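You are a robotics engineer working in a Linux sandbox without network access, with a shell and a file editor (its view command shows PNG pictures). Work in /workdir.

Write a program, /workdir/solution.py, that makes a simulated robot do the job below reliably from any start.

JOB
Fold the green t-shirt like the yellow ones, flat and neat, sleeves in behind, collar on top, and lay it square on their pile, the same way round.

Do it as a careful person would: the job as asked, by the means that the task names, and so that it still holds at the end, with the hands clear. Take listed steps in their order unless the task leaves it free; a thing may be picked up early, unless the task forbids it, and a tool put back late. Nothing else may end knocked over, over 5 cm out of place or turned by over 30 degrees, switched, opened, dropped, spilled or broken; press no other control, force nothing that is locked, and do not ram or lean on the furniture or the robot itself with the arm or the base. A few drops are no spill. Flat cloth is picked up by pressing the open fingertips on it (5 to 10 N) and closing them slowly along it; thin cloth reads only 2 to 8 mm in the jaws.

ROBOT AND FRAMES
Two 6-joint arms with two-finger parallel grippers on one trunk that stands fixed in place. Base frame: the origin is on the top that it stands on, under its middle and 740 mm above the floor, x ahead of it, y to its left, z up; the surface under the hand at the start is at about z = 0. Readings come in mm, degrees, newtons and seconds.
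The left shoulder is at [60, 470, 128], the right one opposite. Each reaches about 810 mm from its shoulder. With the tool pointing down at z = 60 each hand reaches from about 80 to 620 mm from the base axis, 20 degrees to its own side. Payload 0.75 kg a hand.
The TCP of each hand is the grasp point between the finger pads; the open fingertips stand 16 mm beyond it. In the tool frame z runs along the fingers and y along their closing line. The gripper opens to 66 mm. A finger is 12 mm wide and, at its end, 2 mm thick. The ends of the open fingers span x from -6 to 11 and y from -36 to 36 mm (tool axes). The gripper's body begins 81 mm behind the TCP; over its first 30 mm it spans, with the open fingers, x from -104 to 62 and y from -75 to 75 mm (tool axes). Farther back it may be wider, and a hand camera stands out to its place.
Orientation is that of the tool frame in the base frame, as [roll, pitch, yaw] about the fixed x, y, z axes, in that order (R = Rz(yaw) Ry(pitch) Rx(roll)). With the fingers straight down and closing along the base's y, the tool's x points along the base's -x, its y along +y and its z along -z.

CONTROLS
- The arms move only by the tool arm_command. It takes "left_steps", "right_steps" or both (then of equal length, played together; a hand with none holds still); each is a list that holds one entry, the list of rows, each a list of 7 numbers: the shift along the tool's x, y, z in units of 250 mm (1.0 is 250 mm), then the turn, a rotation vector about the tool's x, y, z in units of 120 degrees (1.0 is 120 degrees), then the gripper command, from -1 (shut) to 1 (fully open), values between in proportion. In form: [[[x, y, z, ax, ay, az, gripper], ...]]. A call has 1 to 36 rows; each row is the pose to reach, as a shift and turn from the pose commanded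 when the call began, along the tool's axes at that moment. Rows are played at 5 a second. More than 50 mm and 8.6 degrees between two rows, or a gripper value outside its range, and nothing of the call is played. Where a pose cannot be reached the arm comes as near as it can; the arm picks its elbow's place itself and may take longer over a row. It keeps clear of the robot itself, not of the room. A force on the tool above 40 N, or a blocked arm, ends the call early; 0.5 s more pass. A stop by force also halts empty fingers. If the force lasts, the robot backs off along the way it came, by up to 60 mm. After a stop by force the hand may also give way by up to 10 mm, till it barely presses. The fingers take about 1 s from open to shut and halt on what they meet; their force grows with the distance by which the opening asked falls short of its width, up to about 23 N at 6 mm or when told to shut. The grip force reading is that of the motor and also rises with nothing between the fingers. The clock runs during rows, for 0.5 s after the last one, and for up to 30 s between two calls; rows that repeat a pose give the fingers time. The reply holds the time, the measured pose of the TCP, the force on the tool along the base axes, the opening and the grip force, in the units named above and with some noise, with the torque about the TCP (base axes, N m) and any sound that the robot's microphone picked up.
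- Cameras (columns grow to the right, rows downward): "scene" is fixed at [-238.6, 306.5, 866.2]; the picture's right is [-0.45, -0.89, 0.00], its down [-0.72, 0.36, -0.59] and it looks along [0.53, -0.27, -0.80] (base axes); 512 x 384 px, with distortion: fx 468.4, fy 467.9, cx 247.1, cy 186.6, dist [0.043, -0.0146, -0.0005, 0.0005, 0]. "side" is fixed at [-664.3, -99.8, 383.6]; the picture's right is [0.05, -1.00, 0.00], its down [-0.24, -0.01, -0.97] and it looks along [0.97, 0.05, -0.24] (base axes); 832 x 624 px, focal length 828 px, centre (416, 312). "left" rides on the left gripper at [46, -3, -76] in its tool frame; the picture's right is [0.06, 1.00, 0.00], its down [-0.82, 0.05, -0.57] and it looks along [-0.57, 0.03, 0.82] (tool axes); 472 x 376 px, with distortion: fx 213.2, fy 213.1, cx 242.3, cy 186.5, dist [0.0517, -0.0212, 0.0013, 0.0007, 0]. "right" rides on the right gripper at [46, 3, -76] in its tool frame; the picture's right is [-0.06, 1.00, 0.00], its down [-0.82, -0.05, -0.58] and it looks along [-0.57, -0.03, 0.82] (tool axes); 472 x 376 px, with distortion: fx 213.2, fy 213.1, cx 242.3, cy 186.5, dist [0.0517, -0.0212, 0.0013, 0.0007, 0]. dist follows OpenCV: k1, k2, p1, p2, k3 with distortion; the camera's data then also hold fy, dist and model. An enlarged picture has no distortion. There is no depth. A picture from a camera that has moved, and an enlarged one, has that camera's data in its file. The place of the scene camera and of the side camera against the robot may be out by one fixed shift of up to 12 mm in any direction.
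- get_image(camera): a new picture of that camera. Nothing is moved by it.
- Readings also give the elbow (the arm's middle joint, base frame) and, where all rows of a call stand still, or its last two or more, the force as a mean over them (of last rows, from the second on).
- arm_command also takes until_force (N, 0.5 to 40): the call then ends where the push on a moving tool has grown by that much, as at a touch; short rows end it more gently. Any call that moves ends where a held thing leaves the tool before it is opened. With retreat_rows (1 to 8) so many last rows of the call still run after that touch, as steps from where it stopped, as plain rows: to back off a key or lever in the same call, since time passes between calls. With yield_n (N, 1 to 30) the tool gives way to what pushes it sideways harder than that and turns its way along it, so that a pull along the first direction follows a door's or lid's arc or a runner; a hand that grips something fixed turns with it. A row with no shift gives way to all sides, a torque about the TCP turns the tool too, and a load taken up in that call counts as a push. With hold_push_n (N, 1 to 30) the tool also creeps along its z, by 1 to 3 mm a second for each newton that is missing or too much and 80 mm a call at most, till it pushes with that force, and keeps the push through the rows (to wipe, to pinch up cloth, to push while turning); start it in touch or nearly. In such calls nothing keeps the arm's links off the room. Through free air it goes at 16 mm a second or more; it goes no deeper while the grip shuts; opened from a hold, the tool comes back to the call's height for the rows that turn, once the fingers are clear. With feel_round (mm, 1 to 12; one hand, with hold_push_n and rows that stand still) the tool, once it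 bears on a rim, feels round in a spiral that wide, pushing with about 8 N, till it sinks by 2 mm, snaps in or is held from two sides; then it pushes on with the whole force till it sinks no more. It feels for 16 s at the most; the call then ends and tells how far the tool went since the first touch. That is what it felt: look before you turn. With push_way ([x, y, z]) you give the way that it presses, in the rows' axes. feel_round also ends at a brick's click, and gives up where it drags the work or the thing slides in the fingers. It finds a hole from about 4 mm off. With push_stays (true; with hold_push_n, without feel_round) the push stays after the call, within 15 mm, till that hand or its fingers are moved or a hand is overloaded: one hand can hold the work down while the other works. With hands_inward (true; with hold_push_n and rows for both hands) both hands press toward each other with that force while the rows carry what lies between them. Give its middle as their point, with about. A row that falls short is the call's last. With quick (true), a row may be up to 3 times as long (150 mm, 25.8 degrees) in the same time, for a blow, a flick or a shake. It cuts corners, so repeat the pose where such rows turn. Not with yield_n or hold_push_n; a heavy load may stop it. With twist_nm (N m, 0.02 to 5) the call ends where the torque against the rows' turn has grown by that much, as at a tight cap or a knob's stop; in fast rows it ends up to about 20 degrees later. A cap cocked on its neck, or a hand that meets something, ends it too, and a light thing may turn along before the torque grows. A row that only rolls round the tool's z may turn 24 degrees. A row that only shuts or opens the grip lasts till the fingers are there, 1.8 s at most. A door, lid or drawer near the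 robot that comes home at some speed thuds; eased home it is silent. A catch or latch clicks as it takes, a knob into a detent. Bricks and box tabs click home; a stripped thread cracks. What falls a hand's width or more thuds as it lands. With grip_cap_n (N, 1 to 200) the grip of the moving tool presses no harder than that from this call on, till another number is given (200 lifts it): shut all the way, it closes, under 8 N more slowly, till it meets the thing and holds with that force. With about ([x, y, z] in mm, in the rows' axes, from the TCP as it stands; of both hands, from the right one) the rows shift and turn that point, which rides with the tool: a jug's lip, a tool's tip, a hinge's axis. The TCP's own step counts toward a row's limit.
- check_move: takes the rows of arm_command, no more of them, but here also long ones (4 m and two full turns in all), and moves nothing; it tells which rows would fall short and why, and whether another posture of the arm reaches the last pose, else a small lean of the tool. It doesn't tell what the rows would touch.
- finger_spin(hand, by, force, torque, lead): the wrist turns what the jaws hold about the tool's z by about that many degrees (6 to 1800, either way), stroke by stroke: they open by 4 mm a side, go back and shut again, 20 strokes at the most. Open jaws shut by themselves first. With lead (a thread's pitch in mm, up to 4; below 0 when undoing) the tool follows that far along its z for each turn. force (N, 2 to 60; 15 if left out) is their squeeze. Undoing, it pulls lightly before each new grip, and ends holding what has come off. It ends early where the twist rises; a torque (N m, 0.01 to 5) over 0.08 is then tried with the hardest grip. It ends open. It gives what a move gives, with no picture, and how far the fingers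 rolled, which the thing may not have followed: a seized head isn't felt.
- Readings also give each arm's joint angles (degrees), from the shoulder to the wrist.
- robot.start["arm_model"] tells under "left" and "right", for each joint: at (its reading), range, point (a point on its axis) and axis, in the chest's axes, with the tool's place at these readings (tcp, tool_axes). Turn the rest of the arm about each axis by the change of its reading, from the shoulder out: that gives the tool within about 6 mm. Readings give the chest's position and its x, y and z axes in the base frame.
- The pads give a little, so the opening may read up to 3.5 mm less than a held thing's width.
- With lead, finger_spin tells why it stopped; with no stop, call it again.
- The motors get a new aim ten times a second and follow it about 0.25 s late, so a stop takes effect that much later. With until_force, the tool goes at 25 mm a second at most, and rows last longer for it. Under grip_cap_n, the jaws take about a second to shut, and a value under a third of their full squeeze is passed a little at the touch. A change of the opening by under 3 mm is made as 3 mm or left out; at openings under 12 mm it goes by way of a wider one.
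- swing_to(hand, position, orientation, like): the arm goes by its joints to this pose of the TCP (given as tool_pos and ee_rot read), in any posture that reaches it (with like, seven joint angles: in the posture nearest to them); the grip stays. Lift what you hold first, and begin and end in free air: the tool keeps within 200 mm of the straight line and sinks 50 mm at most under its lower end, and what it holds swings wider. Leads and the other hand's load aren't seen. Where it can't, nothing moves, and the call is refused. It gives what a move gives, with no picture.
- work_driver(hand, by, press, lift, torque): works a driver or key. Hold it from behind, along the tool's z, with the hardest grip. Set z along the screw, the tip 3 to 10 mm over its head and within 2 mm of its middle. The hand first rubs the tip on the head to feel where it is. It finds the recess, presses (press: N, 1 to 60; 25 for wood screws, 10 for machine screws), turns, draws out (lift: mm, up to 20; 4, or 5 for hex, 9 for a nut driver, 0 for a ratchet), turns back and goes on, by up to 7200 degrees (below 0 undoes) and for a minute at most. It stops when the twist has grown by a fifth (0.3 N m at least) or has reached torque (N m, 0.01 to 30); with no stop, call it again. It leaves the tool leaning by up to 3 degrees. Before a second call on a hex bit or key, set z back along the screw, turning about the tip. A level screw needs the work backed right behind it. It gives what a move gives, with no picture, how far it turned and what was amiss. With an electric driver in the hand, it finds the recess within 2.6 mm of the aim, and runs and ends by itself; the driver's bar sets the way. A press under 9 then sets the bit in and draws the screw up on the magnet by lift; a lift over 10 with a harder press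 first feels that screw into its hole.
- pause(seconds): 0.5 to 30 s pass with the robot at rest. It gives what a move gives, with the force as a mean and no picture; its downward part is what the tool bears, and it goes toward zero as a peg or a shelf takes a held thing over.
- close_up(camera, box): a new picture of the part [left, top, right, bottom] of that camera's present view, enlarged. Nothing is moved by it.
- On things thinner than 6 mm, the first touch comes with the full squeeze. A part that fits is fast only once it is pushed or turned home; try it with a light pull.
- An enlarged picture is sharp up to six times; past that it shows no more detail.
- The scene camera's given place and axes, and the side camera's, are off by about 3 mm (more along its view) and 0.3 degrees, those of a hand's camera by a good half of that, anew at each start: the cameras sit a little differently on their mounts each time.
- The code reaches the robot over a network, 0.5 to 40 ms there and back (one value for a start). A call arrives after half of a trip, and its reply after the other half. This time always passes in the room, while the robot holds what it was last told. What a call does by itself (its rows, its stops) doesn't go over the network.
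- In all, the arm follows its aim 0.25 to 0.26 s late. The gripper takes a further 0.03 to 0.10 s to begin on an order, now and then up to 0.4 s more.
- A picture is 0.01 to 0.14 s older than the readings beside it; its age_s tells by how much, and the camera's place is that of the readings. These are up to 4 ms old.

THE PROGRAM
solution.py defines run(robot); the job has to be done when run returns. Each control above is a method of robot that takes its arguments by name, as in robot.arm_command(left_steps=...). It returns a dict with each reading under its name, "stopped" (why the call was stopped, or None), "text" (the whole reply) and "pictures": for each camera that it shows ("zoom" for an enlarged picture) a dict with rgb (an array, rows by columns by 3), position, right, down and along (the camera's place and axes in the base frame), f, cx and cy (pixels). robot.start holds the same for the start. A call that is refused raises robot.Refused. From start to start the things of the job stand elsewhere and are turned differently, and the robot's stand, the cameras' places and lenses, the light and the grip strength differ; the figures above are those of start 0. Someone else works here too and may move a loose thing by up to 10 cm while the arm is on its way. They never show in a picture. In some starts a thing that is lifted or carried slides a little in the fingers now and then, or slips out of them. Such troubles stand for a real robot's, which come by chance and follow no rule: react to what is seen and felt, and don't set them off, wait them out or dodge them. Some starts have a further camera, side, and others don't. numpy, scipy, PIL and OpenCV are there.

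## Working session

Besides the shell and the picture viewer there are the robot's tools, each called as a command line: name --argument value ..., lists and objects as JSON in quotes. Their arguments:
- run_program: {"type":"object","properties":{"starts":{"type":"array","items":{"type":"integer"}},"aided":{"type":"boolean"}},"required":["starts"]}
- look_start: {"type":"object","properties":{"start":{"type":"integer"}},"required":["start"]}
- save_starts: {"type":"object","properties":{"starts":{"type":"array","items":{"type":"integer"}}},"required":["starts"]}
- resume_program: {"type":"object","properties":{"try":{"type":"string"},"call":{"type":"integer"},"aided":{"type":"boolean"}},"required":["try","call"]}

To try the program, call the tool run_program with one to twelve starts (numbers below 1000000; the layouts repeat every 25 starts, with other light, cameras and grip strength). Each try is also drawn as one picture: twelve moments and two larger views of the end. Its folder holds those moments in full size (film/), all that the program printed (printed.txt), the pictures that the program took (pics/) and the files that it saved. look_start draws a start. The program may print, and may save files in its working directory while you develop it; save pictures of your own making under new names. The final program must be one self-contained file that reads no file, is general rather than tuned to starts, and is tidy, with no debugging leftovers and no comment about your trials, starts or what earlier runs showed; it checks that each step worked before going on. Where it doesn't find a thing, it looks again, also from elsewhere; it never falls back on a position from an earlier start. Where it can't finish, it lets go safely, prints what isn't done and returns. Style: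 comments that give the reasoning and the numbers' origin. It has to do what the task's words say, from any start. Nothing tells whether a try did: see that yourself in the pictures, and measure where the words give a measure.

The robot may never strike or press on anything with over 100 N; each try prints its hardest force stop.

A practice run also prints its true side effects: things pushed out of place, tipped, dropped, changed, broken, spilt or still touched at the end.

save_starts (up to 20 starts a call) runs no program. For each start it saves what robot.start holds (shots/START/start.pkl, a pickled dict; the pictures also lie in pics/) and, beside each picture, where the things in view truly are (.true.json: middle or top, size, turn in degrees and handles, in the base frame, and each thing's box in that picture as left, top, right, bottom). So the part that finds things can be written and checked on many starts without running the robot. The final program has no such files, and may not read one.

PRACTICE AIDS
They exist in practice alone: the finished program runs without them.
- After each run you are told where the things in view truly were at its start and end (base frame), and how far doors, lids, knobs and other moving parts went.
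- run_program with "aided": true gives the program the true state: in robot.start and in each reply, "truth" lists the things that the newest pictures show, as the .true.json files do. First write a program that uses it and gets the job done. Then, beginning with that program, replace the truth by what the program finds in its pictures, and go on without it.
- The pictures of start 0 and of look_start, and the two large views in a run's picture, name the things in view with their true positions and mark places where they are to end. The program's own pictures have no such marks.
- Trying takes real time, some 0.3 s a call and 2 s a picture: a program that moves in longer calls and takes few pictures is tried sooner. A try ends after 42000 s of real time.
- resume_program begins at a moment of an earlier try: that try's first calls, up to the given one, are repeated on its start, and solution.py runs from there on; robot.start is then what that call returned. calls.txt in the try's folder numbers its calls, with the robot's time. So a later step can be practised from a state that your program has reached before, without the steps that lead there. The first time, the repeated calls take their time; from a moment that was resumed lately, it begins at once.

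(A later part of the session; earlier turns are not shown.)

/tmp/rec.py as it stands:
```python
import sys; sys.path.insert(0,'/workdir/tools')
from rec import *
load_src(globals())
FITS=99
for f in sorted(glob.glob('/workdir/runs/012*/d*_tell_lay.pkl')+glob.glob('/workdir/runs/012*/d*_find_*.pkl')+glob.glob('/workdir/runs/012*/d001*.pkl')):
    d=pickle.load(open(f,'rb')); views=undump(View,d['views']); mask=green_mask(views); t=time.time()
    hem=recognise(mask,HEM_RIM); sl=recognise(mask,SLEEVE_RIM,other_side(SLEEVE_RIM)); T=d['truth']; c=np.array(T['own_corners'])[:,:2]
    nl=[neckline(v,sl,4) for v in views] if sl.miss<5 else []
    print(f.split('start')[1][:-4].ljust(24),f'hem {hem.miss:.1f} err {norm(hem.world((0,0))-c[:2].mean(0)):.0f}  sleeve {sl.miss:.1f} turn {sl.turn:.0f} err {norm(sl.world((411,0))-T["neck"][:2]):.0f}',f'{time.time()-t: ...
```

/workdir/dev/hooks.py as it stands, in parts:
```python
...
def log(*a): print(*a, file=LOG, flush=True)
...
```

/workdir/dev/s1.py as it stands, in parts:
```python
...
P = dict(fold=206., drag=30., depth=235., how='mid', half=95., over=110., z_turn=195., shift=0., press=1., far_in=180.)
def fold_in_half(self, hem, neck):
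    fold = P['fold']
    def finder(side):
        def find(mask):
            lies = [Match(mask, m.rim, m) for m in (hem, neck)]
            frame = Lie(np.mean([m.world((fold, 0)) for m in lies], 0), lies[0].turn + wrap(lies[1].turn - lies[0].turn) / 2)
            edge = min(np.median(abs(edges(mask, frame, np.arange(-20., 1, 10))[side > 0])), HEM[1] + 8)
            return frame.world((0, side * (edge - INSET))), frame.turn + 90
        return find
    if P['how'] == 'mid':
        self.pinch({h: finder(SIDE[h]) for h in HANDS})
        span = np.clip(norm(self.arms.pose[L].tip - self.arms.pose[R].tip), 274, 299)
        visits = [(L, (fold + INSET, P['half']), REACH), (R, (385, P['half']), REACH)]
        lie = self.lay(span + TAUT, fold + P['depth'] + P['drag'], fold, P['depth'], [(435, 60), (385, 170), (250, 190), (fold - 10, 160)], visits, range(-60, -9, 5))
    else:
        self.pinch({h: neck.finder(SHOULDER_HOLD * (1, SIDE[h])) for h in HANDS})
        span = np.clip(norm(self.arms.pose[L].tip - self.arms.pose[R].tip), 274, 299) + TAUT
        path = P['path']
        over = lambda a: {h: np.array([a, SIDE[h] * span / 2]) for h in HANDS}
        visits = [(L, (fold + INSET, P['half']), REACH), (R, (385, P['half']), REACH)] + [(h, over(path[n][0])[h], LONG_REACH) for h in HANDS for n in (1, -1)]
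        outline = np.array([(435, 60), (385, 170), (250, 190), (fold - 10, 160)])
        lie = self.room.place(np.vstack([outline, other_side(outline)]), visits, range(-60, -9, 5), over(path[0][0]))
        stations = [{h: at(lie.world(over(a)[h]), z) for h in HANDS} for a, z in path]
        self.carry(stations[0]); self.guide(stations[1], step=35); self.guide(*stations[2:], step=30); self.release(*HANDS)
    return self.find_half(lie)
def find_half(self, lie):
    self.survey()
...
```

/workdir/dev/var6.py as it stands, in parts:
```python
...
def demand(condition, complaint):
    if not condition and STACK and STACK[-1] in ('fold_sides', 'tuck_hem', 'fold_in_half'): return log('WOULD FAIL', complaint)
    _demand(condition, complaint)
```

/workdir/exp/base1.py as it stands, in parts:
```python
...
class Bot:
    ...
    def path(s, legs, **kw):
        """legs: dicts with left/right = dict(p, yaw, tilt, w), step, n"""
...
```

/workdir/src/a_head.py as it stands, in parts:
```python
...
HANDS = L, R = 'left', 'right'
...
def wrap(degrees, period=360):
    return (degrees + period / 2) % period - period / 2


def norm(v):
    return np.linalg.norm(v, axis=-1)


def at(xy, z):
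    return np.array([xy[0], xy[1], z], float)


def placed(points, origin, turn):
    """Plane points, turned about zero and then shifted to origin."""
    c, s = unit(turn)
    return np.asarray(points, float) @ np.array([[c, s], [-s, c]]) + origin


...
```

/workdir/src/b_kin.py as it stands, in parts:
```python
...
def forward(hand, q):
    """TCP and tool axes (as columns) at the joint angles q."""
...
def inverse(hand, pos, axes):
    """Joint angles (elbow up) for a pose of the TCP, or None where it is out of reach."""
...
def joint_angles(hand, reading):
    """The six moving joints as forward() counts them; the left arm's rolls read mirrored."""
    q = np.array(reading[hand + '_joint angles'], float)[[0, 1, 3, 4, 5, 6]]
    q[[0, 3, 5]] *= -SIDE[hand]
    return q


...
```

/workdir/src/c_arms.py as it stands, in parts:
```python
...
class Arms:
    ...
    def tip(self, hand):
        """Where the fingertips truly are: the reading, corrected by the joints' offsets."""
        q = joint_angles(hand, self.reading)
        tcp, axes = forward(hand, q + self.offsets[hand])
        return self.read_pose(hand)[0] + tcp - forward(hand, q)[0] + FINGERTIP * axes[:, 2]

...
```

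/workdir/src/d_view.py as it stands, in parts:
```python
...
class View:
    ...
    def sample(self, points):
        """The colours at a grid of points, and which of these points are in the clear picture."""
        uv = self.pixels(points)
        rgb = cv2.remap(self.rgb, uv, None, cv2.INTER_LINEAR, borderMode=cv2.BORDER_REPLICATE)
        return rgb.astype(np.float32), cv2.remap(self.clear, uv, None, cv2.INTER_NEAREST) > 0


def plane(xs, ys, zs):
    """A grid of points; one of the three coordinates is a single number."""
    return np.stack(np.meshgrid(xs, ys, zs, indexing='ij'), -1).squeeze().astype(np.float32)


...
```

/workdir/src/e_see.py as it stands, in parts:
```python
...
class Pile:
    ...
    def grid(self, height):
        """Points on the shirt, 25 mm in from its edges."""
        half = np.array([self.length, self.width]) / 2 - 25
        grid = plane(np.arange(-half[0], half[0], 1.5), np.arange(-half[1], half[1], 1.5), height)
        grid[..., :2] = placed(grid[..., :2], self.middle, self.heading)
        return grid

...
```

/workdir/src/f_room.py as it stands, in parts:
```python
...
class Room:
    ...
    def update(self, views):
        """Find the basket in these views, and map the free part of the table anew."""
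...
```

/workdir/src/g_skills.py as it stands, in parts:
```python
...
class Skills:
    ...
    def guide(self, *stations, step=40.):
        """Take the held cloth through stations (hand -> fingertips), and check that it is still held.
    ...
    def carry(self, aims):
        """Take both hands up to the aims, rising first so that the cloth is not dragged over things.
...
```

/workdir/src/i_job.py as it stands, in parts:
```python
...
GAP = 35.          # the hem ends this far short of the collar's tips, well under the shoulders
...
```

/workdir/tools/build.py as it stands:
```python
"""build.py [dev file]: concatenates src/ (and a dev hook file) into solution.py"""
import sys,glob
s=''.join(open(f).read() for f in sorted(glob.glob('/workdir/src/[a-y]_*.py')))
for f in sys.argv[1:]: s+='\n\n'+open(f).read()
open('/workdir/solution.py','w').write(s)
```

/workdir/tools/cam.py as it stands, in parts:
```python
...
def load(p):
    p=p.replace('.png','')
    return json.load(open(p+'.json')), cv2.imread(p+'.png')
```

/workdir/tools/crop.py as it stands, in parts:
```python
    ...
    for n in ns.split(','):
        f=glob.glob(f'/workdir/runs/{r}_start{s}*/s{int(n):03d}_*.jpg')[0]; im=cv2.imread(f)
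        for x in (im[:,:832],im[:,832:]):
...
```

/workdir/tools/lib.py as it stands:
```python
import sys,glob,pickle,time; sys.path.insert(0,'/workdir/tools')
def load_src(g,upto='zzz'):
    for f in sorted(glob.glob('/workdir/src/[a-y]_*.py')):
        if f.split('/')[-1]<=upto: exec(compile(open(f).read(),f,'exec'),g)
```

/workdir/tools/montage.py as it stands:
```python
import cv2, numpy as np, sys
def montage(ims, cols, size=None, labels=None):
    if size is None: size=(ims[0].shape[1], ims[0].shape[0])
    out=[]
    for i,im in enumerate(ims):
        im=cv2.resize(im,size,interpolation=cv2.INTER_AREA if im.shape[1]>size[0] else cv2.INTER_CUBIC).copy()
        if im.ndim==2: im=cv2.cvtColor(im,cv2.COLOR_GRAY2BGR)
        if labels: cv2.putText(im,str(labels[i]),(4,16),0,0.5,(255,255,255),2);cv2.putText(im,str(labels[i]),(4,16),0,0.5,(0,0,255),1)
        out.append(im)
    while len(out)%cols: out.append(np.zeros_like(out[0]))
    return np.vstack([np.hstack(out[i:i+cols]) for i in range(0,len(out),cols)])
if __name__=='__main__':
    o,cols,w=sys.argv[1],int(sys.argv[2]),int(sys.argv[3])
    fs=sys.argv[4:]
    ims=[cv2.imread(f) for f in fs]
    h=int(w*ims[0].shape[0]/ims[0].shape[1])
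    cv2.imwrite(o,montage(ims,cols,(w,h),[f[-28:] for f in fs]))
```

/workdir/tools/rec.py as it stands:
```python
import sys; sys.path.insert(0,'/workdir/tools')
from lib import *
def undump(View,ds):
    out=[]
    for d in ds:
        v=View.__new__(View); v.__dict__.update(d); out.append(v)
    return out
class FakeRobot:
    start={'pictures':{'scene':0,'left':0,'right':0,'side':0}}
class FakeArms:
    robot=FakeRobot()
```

View /workdir/view/sheet.jpg

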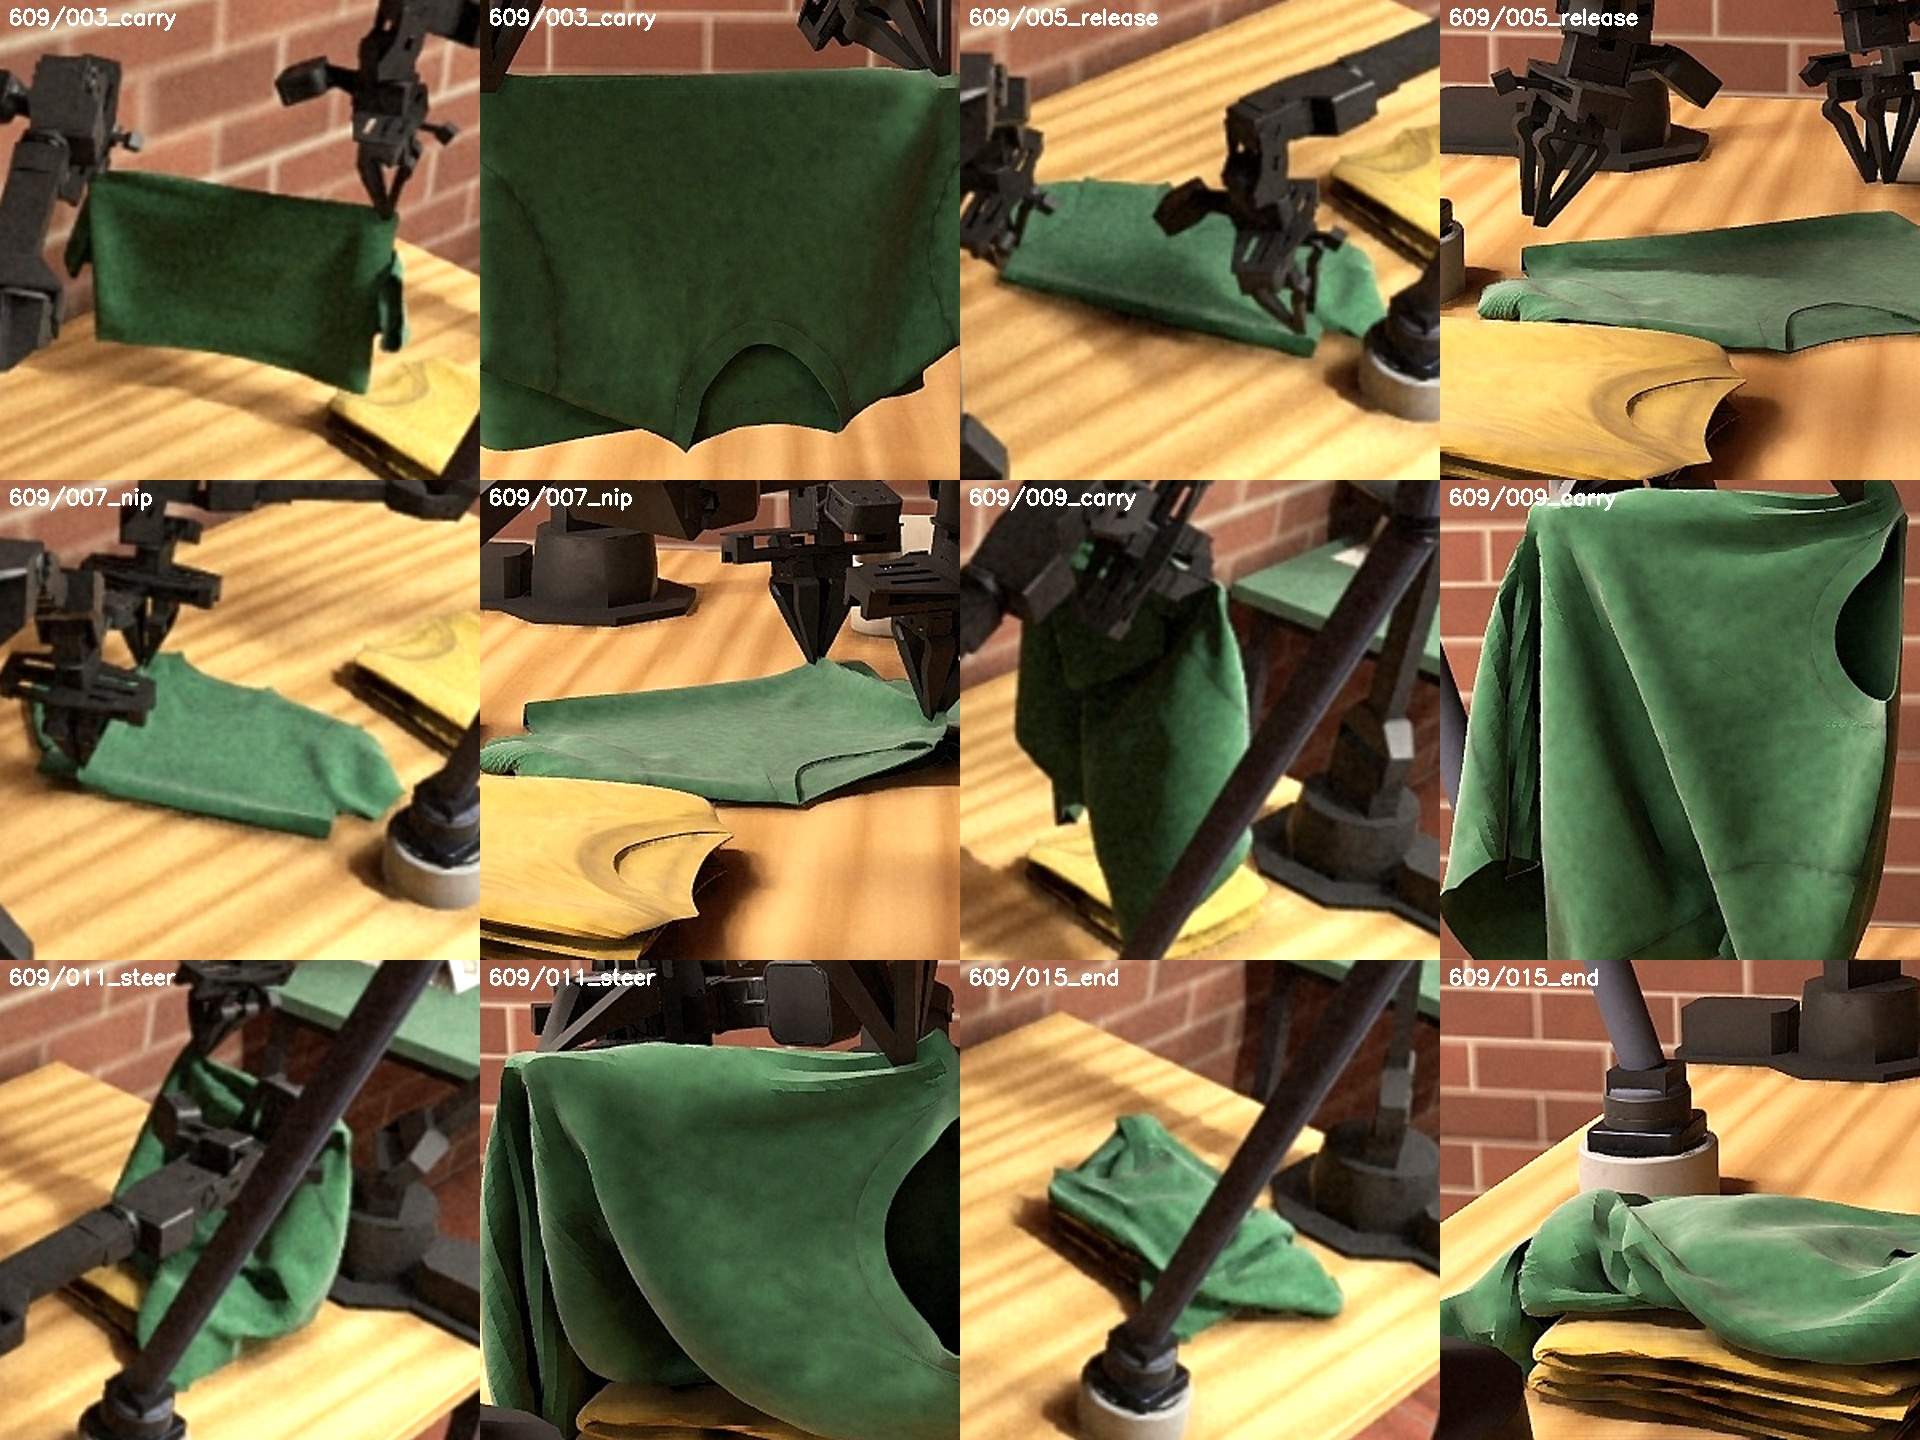

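```bash
cd /workdir && ls runs/017_start609/*.pkl && sed -n 148,158p runs/017_start609/calls.txt && cat > tools/lags.py <<'E'
import sys; sys.path.insert(0,'/workdir/tools')
from lib import *
load_src(globals())
np.set_printoptions(precision=2,suppress=True,linewidth=220)
def rows(run):
    for m in pickle.load(open(f'/workdir/runs/{run}/moves.pkl','rb')):
        for h in HANDS:
            if h+'_steps' not in m['steps']: continue
            o,F=m['cmd'][h]; Q=[inverse(h,o,F)]
            for r in m['steps'][h+'_steps'][0]:
                r=np.array(r); Q.append(inverse(h,o+F@r[:3]*250,F@Rot.from_rotvec(r[3:6]*120,degrees=True).as_matrix()))
            if any(q is None for q in Q): continue
            yield h,np.array(Q),joint_angles(h,m['reading']),m
if __name__=='__main__':
    for H in HANDS:
        for h,Q,q,m in rows(sys.argv[1]):
            if h!=H: continue
            d=np.diff(Q,axis=0); last=np.array([next((np.sign(x) for x in d[::-1,j] if abs(x)>.15),0) for j in range(6)])
            print(h[0],m['stack'][-1][:8].ljust(8),Q[-1].round().astype(int),'err',wrap(q-Q[-1]),'dir',last.astype(int),'tcp',(np.array(m['reading'][h+'_tool_pos'])-forward(h,Q[-1])[0]).round())
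E
python3 tools/lags.py 017_start609
```

```text
runs/017_start609/d002_pinch.pkl
runs/017_start609/d006_find_half.pkl
runs/017_start609/d008_pinch.pkl
runs/017_start609/d014_inspect.pkl
runs/017_start609/moves.pkl
runs/017_start609/state125_fold_in_half.pkl
runs/017_start609/state151_fold_onto_pile.pkl
runs/017_start609/state180_inspect.pkl
148 185.3 s get_image
149 185.3 s get_image
150 187.4 s arm_command
151 187.4 s get_image
152 190.1 s arm_command
153 190.1 s get_image
154 191.6 s arm_command
155 191.6 s get_image
156 193.6 s arm_command
157 193.6 s get_image
158 197.2 s arm_command
l pinch    [-38  11  92   3  76 -90] err [-0.   -0.05 -0.65  0.36  0.46 -0.04] dir [-1  1  1  1 -1 -1] tcp [2. 1. 4.]
l nip      [-38  19 104   3  56 -90] err [ 0.01 -0.19 -0.34  0.56 -0.01 -0.24] dir [ 0  1  1  0 -1  1] tcp [3. 0. 3.]
l nip      [-39  21 105   3  53 -90] err [ 0.22 -0.48 -0.6   0.66  0.44 -0.23] dir [ 0  1  1  0 -1  0] tcp [4. 1. 7.]
l nip      [-39  17 103   3  59 -90] err [ 0.12  1.78  0.39  0.56 -0.21 -0.23] dir [ 0 -1 -1  0  1  0] tcp [ -2.   5. -14.]
l guide    [-50  34  39   3  61 -81] err [-0.14  0.77 -0.31  0.46  1.2  -0.28] dir [-1  1 -1  1 -1  1] tcp [-0.  1. -8.]
l guide    [-43  10 120   3  34 -74] err [-0.17  1.44 -0.95  0.56  0.97 -0.51] dir [ 1 -1  1  0 -1  1] tcp [ 0.  0. -6.]
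l release  [-43   4 118   3  42 -75] err [ 0.22  1.63  0.4   0.51 -0.16 -0.03] dir [-1 -1 -1  1  1 -1] tcp [ -1.   5. -13.]
l find_hal [-29   6  60   3 113  60] err [-0.35 -0.21  0.36  0.46 -0.2  -0.24] dir [ 1  1 -1  1  1  1] tcp [-1. -0. -0.]
l find_hal [-26   4  61 -18 103  56] err [-0.55  1.45 -0.52  1.09  0.25  0.02] dir [ 1 -1  1 -1 -1 -1] tcp [ 4. -3. -9.]
l find_hal [-65  29  35   3 116  -2] err [-0.01 -0.72  2.29  0.56 -1.21  0.38] dir [-1  1 -1  1  1 -1] tcp [ 1.  2. -5.]
l pinch    [-46 -11 121  -4  50  18] err [-0.78  1.57 -0.22  1.33 -0.12 -1.35] dir [ 1 -1  1 -1 -1  1] tcp [ 0. -2. -8.]
l nip      [-50  11 117   0  41  10] err [ 0.23  0.01 -0.79  0.92  0.56 -0.53] dir [-1  1  1 -1 -1  1] tcp [5. 0. 3.]
l nip      [-50  13 119   0  38   9] err [ 0.28 -0.57 -1.16  1.45  0.83 -0.81] dir [-1  1  1  0 -1 -1] tcp [ 7. -1.  9.]
l nip      [-50   8 116   0  45   9] err [-0.02  1.79  0.15  0.6  -0.04 -0.24] dir [ 0 -1 -1  0  1 -1] tcp [ -1.   4. -12.]
l guide    [-90  19  42   3  59 -87] err [-0.21  0.93  0.17  0.96  0.26  0.12] dir [-1  1 -1  1 -1 -1] tcp [  1.  -4. -10.]
l guide    [-90  21  47   3  51 -87] err [-0.24  0.81 -0.75  1.06  0.89 -0.11] dir [ 0  1  1  0 -1  0] tcp [ 1. -1. -5.]
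l guide    [-91  62  25   3   2 -88] err [ 0.31  0.53  0.85 -0.34  0.58  1.34] dir [ 0  1 -1  0  1  0] tcp [  4.  -1. -17.]
l guide    [-85  39  63 -18  53 -73] err [-0.03  2.42  0.17  1.27 -0.53 -0.27] dir [ 1  1  1 -1  1  1] tcp [  4.   2. -27.]
l release  [-84  35  62 -18  58 -74] err [-0.08  2.81  0.42  0.66 -0.2   0.2 ] dir [ 1 -1  1  1  1 -1] tcp [  1.   3. -33.]
l inspect  [-29   6  60   3 113  60] err [-0.45  0.09 -0.04  0.36 -0.1  -0.54] dir [ 1  1 -1  1  1  1] tcp [-1. -2. -0.]
r pinch    [72 27 68  2 86 22] err [ 0.06 -0.17  1.07 -0.66 -0.39  0.09] dir [ 1  1 -1 -1  1  1] tcp [ 1. -4. -4.]
r nip      [73 32 81  2 67 23] err [-0.04 -0.09  0.4  -0.96 -0.1   0.39] dir [ 0  1  1  0 -1  1] tcp [ 2. -3. -1.]
r nip      [73 34 81  2 65 23] err [-0.23 -0.26  0.03 -0.96  0.25  0.1 ] dir [ 0  1  0  0 -1  0] tcp [ 5. -2.  3.]
r nip      [73 31 78  2 71 23] err [-0.13  2.68  0.52 -0.76 -0.18  0.2 ] dir [ 0 -1 -1  0  1  0] tcp [  1.  -7. -24.]
r guide    [ 60  -4  81   2 103  30] err [ 0.8   1.78 -0.43 -0.86 -0.43  0.23] dir [-1 -1  1  0  1  1] tcp [ 2.  7. -8.]
r guide    [81 46 57 14 86 49] err [-0.19  0.22  0.58 -1.53 -0.34  0.13] dir [ 1  1 -1  1  1  1] tcp [ 6. -3. -6.]
r release  [81 47 48 14 94 51] err [ 0.18  0.76  1.11 -0.91 -0.73  0.08] dir [-1 -1 -1  0  1  1] tcp [  1.  -3. -13.]
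r find_hal [ 27   6  59   2 115 -62] err [ 0.58 -0.13  0.1  -0.46 -0.15  0.46] dir [-1  1 -1 -1  1 -1] tcp [-1.  2.  0.]
r find_hal [ 24   4  61  22 105 -58] err [ 0.48  1.62 -0.98 -0.79  0.59  0.2 ] dir [-1 -1  1  1 -1  1] tcp [ 4.  3. -6.]
r look_at_ [ 65 -31 101   2 110   0] err [ 0.76  0.94 -0.21 -0.66 -0.52  0.64] dir [ 1 -1  1 -1  1  1] tcp [ 2.  5. -2.]
r look_at_ [ 65 -13  86   2 107   0] err [ 1.06 -0.2   0.5  -0.76  0.41  0.84] dir [ 0  1 -1  0 -1  0] tcp [-4. -2. -1.]
r look_at_ [ 27   6  59   2 115 -62] err [ 0.28 -0.03  0.3  -0.46 -0.25  0.06] dir [-1  1 -1  0  1 -1] tcp [-0.  0. -1.]
r pinch    [ 45  49  31  21  95 -71] err [-0.24  1.7  -3.27 -1.03  1.7   0.62] dir [ 1  1 -1  1  1 -1] tcp [ 6. -3. -1.]
r nip      [ 52  59  31  11  86 111] err [-0.06  1.1  -2.28 -0.88  1.25  0.35] dir [ 1 -1  1 -1 -1 -1] tcp [ 4. -1.  0.]
r nip      [ 52  59  35  11  83 111] err [-0.47  0.23 -1.57 -0.81  0.84  0.11] dir [ 0 -1  1  0 -1  0] tcp [ 8. -3.  6.]
r nip      [ 52  59  28  11  90 112] err [-0.17  0.21  0.56 -0.53 -0.5  -0.16] dir [ 0  1 -1  0  1  1] tcp [ 2. -2. -5.]
r guide    [ 60  -4  54   2 100  64] err [ 0.82  1.8  -0.71 -0.76  0.22  0.63] dir [ 1 -1  1 -1  1 -1] tcp [ 2.  9. -8.]
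r guide    [ 58  -1  55   2 111  62] err [ 1.34 -0.1  -0.45 -0.96 -0.34  0.65] dir [-1  1  1  0  1 -1] tcp [-4.  3.  4.]
r guide    [ 34 -38 122   2  82  38] err [ 0.85  0.71 -0.45 -0.46  0.16  0.66] dir [-1 -1  1  1 -1 -1] tcp [ 1.  2. -0.]
r guide    [ 53   0 122  14  46  51] err [ 0.01 -0.16  0.49 -1.41  0.12  0.95] dir [ 1  1 -1  1 -1 -1] tcp [ 1. -5. -2.]
r release  [ 54  -4 119  13  54  53] err [ 0.28  1.59  0.65 -0.57 -0.52  0.08] dir [-1 -1 -1 -1  1  1] tcp [ -1.  -3. -13.]
r inspect  [ 27   6  59   2 115 -62] err [ 0.48 -0.13  0.1  -0.46 -0.15  0.16] dir [-1  1 -1 -1  1 -1] tcp [-2.  2.  1.]
r look_at_ [ 65 -31 101   2 110   0] err [ 0.52  1.23 -0.19 -0.66 -0.52  0.44] dir [ 1 -1  1  0  1  1] tcp [ 3.  5. -3.]
r look_at_ [ 65 -13  87   2 107   0] err [ 0.82 -0.19  0.8  -0.86 -0.1   0.54] dir [ 0  1 -1  0 -1  0] tcp [-2. -1. -3.]
r look_at_ [ 27   6  59   2 115 -62] err [ 0.58 -0.23  0.   -0.36 -0.15  0.46] dir [-1  1 -1  0  1 -1] tcp [-2.  2.  1.]
```

```bash
cd /workdir && python3 - <<'E'
s=open('dev/s1.py').read()
s=s.replace("""    self.carry(stations[0])
    self.guide(stations[1], step=25)
""","""    if P.get('probe', 1):
        self.guide({h: at(self.arms.pose[h].tip, 170) for h in HANDS}, step=40)
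        gap = norm(np.array(DEV['truth']['own_corners'][0]) - self.arms.tip(R)); log('HEM GAP', gap); demand(gap < 85, f'hem not held {gap:.0f}')
    self.carry(stations[0])
    self.guide(stations[1], step=25)
""")
open('dev/s1.py','w').write(s)
E
cat > dev/cfg.py <<'E'
STATE = '/workdir/runs/017_start609/state151_fold_onto_pile.pkl'
P.update(jaws=52., far_in=172., press=1.5)
E
python3 tools/build.py dev/hooks.py dev/s1.py dev/cfg.py
```

```text
(no output)
```

resume_program --try "017_start609" --call 151 --aided true

```text
start 609: the program ran to its end; ended at 233 s after 45 calls; force stops 0; side effects: none; picture: runs/018_start609/film.png
truly, at the start (base frame, mm): green t-shirt middle [164.0, 206.0, 22.0], its own corners (two of the hem, then the upper outer ends) [[165.0, 150.0, 3.0], [160.0, 212.0, 2.0], [234.0, 211.0, 1.0], [41.0, 211.0, 2.0]], the middle of its top edge [150.0, 262.0, 2.0], 22% lying open; shallow washing basket middle [450.0, 520.0, 35.0], turned -90.0 degrees; folded yellow t-shirt middle [166.0, -239.0, 31.0], turned -94.0 degrees; folded yellow t-shirt middle [164.0, -239.0, 10.0], turned -97.0 degrees
truly, at the end (base frame, mm): green t-shirt middle [150.0, -231.0, 54.0], its own corners (two of the hem, then the upper outer ends) [[257.0, -183.0, 43.0], [216.0, -244.0, 43.0], [171.0, -202.0, 43.0], [170.0, -251.0, 58.0]], the middle of its top edge [270.0, -231.0, 43.0], 29% lying open; folded yellow t-shirt middle [166.0, -239.0, 31.0], turned -94.0 degrees; shallow washing basket middle [450.0, 520.0, 35.0], turned -90.0 degrees; folded yellow t-shirt middle [164.0, -239.0, 10.0], turned -97.0 degrees
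```

```bash
cd /workdir && cut -c1-240 runs/018_start609/log.txt | grep -v "^ *[<>]"; ls runs/018_start609/*.jpg
```

```text
P {'fold': 206.0, 'drag': 30.0, 'depth': 235.0, 'how': 'mid', 'half': 95.0, 'over': 110.0, 'z_turn': 195.0, 'shift': 0.0, 'press': 1.5, 'far_in': 172.0, 'jaws': 52.0}
    #152 t=189.6 rows 8 real 4 r [ 133. -301.  316.] w 66.0 g 0.1 Fz 3 
    #154 t=191.1 rows 5 real 4 r [ 169. -216.  316.] w 66.0 g 0.1 Fz -4 
    #156 t=193.1 rows 7 real 4 r [ 379. -300.  344.] w 66.0 g 0.0 Fz -7 
PILE NOW {'top': np.float64(35.0), 'heading': -5.856010437011719, 'middle': array([ 162., -239.]), 'length': np.float64(217.85347190880833), 'width': np.float64(181.3957493472638)} {'name': 'folded yellow t-shirt', 'centre': [166.0, -239.0,
HELD {False: np.float64(214.0), 'crease': np.float64(200.0)} Lie([129. 314.],-60.8,m1.0)
HELD {False: np.float64(214.0), 'crease': np.float64(200.0), True: np.float64(372.0)} Lie([129. 314.],-60.8,m1.0)
    #158 t=196.9 rows 11 real 7 l [299. 207. 136.] w 64.5 g 0.0 Fz 1 r [420.  -6. 144.] w 66.0 g 0.0 Fz -4 
HELD {False: np.float64(214.0), 'crease': np.float64(200.0), True: np.float64(372.0)} Lie([120. 306.],-59.1,m2.2)
HELD {False: np.float64(214.0), 'crease': np.float64(200.0), True: np.float64(372.0)} Lie([120. 306.],-59.1,m2.2)
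      #161 t=203.7 rows 26 real 18 l [316. 172.  34.] w 52.5 g 0.1 Fz 2 r [400.  29.  28.] w 51.0 g 0.1 Fz -1 
      #162 t=204.9 rows 3 real 21 l [313. 169.  20.] w 52.3 g 0.0 Fz 14 r [400.  29.  21.] w 51.0 g 0.0 Fz 13 
      #163 t=209.1 rows 6 real 107 l [306. 175.  39.] w 6.0 g 19.2 Fz -4 r [394.  31.  48.] w 6.2 g 18.9 Fz -1 
      SNAP 1 nip corners [[419, 24, 14], [195, -92, 2], [120, -40, 1], [461, 130, 4]] neck [355, -33, 8] open 0.47 top 54.0
      POSES {left:P([307. 171.  36.],y-59,l[ 5. -9.]),right:P([389.  38.  37.],y-59,l[-5.  9.])} TIPS [306. 175.  24.] [391.  36.  33.]
    #166 t=210.6 rows 4 real 40 l [312. 171. 169.] w 6.0 g 19.2 Fz -4 r [391.  29. 160.] w 6.2 g 19.5 Fz 3 
    SNAP 3 fold_onto_pile corners [[403, 22, 115], [258, -39, 2], [163, -30, 5], [391, 112, 31]] neck [384, -5, 74] open 0.31 top 171.0
    POSES {left:P([307. 171. 170.],y-59,l[0. 0.]),right:P([389.  38. 170.],y-59,l[ 2. 30.])} TIPS [308. 173. 155.] [388.  39. 145.]
HEM GAP 37.81371434485479
      #169 t=214.5 rows 15 real 103 l [  75. -116.  431.] w 6.0 g 18.9 Fz -6 r [ 239. -140.  439.] w 6.0 g 18.8 Fz 7 
      SNAP 4 carry corners [[269, -139, 408], [241, -129, 175], [196, -173, 112], [192, -110, 301]] neck [276, -165, 363] open 0.11 top 450.0
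      POSES {left:P([  74. -124.  435.],y-7,l[  1. -60.]),right:P([ 243. -141.  435.],y-7,l[15. 26.])} TIPS [  78. -127.  422.] [ 244. -133.  426.]
    #172 t=215.8 rows 3 real 31 l [  69. -140.  398.] w 6.0 g 18.7 Fz 4 r [ 234. -171.  413.] w 6.0 g 19.0 Fz -3 
    SNAP 5 fold_onto_pile corners [[262, -171, 378], [238, -152, 146], [194, -193, 81], [189, -138, 271]] neck [269, -198, 334] open 0.1 top 421.0
    POSES {left:P([  71. -151.  395.],y-7,l[  1. -60.]),right:P([ 240. -168.  395.],y-7,l[ 8. 13.])} TIPS [  73. -151.  389.] [ 237. -168.  399.]
      #175 t=218.5 rows 10 real 77 l [  47. -324.  219.] w 6.0 g 18.8 Fz -0 r [ 218. -354.  242.] w 6.0 g 18.7 Fz 4 
      SNAP 6 steer corners [[248, -361, 209], [217, -250, 52], [170, -203, 49], [173, -337, 99]] neck [261, -364, 167] open 0.19 top 252.0
      POSES {left:P([  53. -338.  236.],y-7,l[ -1. -90.]),right:P([ 222. -355.  226.],y-7,l[12.  9.])} TIPS [  60. -340.  218.] [ 224. -354.  226.]
OVER 110.0
      #178 t=221.7 rows 12 real 90 l [  75. -139.   64.] w 6.0 g 18.8 Fz 2 r [ 237. -171.   74.] w 6.0 g 18.7 Fz 0 
      SNAP 7 steer corners [[258, -185, 44], [216, -244, 43], [171, -202, 43], [170, -252, 58]] neck [270, -234, 44] open 0.28 top 103.0
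      POSES {left:P([  68. -144.   74.],y-7,l[-15. -26.]),right:P([ 237. -161.   59.],y-7,l[-0. 15.])} TIPS [  74. -144.   54.] [ 237. -166.   59.]
    #181 t=223.6 rows 5 real 52 l [  76. -126.   96.] w 29.9 g 0.0 Fz -1 r [ 233. -170.  103.] w 29.9 g 0.0 Fz -5 
    SNAP 8 release corners [[257, -183, 43], [216, -244, 43], [171, -202, 43], [170, -251, 58]] neck [270, -231, 43] open 0.29 top 102.0
    POSES {left:P([  72. -131.  114.],y-7,l[-15. -26.]),right:P([ 234. -163.   99.],y-7,l[-0. 15.])} TIPS [  74. -130.   85.] [ 233. -166.   87.]
  #184 t=227.4 rows 16 real 23 l [383. 298. 343.] w 66.0 g 0.0 Fz -6 r [ 377. -300.  346.] w 63.7 g 0.1 Fz -6 
    #185 t=229.6 rows 8 real 6 r [ 133. -298.  315.] w 63.7 g 0.1 Fz 3 
    #187 t=231.1 rows 5 real 3 r [ 170. -215.  315.] w 63.7 g 0.0 Fz -4 
    #189 t=233.2 rows 8 real 4 r [ 379. -300.  344.] w 63.7 g 0.1 Fz -6 
SNAP 10 end corners [[257, -183, 43], [216, -244, 43], [171, -202, 43], [170, -251, 58]] neck [270, -231, 43] open 0.29 top 102.0
PILE {'top': np.float64(35.0), 'heading': -5.856010437011719, 'middle': array([ 162., -239.]), 'length': np.float64(217.85347190880833), 'width': np.float64(181.3957493472638)} {'name': 'folded yellow t-shirt', 'centre': [166.0, -239.0, 31.
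END 233.2 1063.5585961341858 {'name': 'green t-shirt', 'centre': [150.0, -231.0, 54.0], 'corners': [[255.0, -329.0, 53.0], [263.0, -150.0, 68.0], [63.0, -125.0, 65.0], [53.0, -306.0, 42.0]], 'top_z': 102.0, 'own_corners': [[257.0, -183.0, 4
runs/018_start609/s001_nip.jpg
runs/018_start609/s003_fold_onto_pile.jpg
runs/018_start609/s004_carry.jpg
runs/018_start609/s005_fold_onto_pile.jpg
runs/018_start609/s006_steer.jpg
runs/018_start609/s007_steer.jpg
runs/018_start609/s008_release.jpg
runs/018_start609/s010_end.jpg
runs/018_start609/zoom_scene.jpg
runs/018_start609/zoom_side.jpg
```

```bash
cd /workdir && cat > tools/result.py <<'E'
"""result.py RUN/START:n,...  snapshots (wider crop) + the end seen from above, zoomed"""
import sys,glob,cv2,os,numpy as np
os.environ.setdefault('BOX','(0,1,0,1)')
sys.path.insert(0,'/workdir/tools')
from top import *
def crop(x,h=190):
    q=x.astype(int); g=np.argwhere(cv2.erode(np.uint8((q[...,1]>q[...,2]*1.3+3)&(q[...,1]>q[...,0]*1.18+2)&(q[...,1]<170)),np.ones((5,5),np.uint8)))
    lo,hi=(np.percentile(g,1,axis=0),np.percentile(g,99,axis=0)) if len(g) else (np.array([200,300]),np.array([400,500])); c=(lo+hi)/2; h=int(np.clip((hi-lo).max()/2+35,100,312))
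    y0,x0=int(np.clip(c[0]-h,0,624-2*h)),int(np.clip(c[1]-h,0,832-2*h)); return cv2.convertScaleAbs(cv2.resize(x[y0:y0+2*h,x0:x0+2*h],(480,480),interpolation=cv2.INTER_CUBIC),alpha=1.35)
def above(run):
    fs=sorted(glob.glob(run+'/d*_inspect.pkl'))
    if not fs: return []
    d=pickle.load(open(fs[-1],'rb')); p=d['pile']; views=[v for v in undump(View,d['views']) if v.camera in HANDS]; h=wrap(p['yaw']+90); c=np.array(p['centre'][:2])
    ax=np.arange(168,-168,-.7); grid=plane(ax,ax,60); grid[...,:2]=placed(grid[...,:2],c,h); out=[]
    v=min(views,key=lambda v:norm(v.pos[:2]-c)); im=np.uint8(np.clip(v.sample(grid)[0][...,::-1]*1.3,0,255)).copy()
    for m,col in((0,(0,0,255)),(25,(255,255,255))): cv2.rectangle(im,(int((168-94.5-m)/.7),int((168-114.5-m)/.7)),(int((168+94.5+m)/.7),int((168+114.5+m)/.7)),col,1)
    cv2.putText(im,f"top {d['truth']['top_z']:.0f}",(8,470),0,.7,(255,255,255),2); return [im]
if __name__=='__main__':
    ims=[]
    for a in sys.argv[2:]:
        r,rest=a.split('/'); s,ns=(rest+':').split(':')[:2]; run=glob.glob(f'/workdir/runs/{r}_start{s}*')[0]; part=[]
        for n in filter(None,ns.split(',')):
            f=glob.glob(f'{run}/s{int(n.rstrip("sc")):03d}_*.jpg')[0]; im=cv2.imread(f)
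            for k,x in zip('cs',(im[:,:832],im[:,832:])):
                if x.shape[1] and (n[-1].isdigit() or n[-1]==k): part.append(crop(x)); cv2.putText(part[-1],f.split('/')[-1][1:-4],(8,50),0,.6,(255,255,255),2)
        part+=above(run)
        for z in sorted(glob.glob(run+'/zoom_*.jpg')):
            x=cv2.imread(z); k=480/max(x.shape[:2]); x=cv2.convertScaleAbs(cv2.resize(x,None,fx=k,fy=k,interpolation=cv2.INTER_AREA),alpha=1.3); y=np.zeros((480,480,3),np.uint8); y[:x.shape[0],:x.shape[1]]=x[:480,:480]; part.append(y)
        for x in part: cv2.putText(x,f'{r}/{s}',(8,24),0,.7,(255,255,255),2)
        ims+=part
    cols=int(sys.argv[1]); w=min(1920//cols,480); cv2.imwrite('/workdir/view/sheet.jpg',montage(ims,cols,(w,w)))
E
python3 tools/result.py 4 018/609:1,3,4,6,7s
```

```text
(no output)
```

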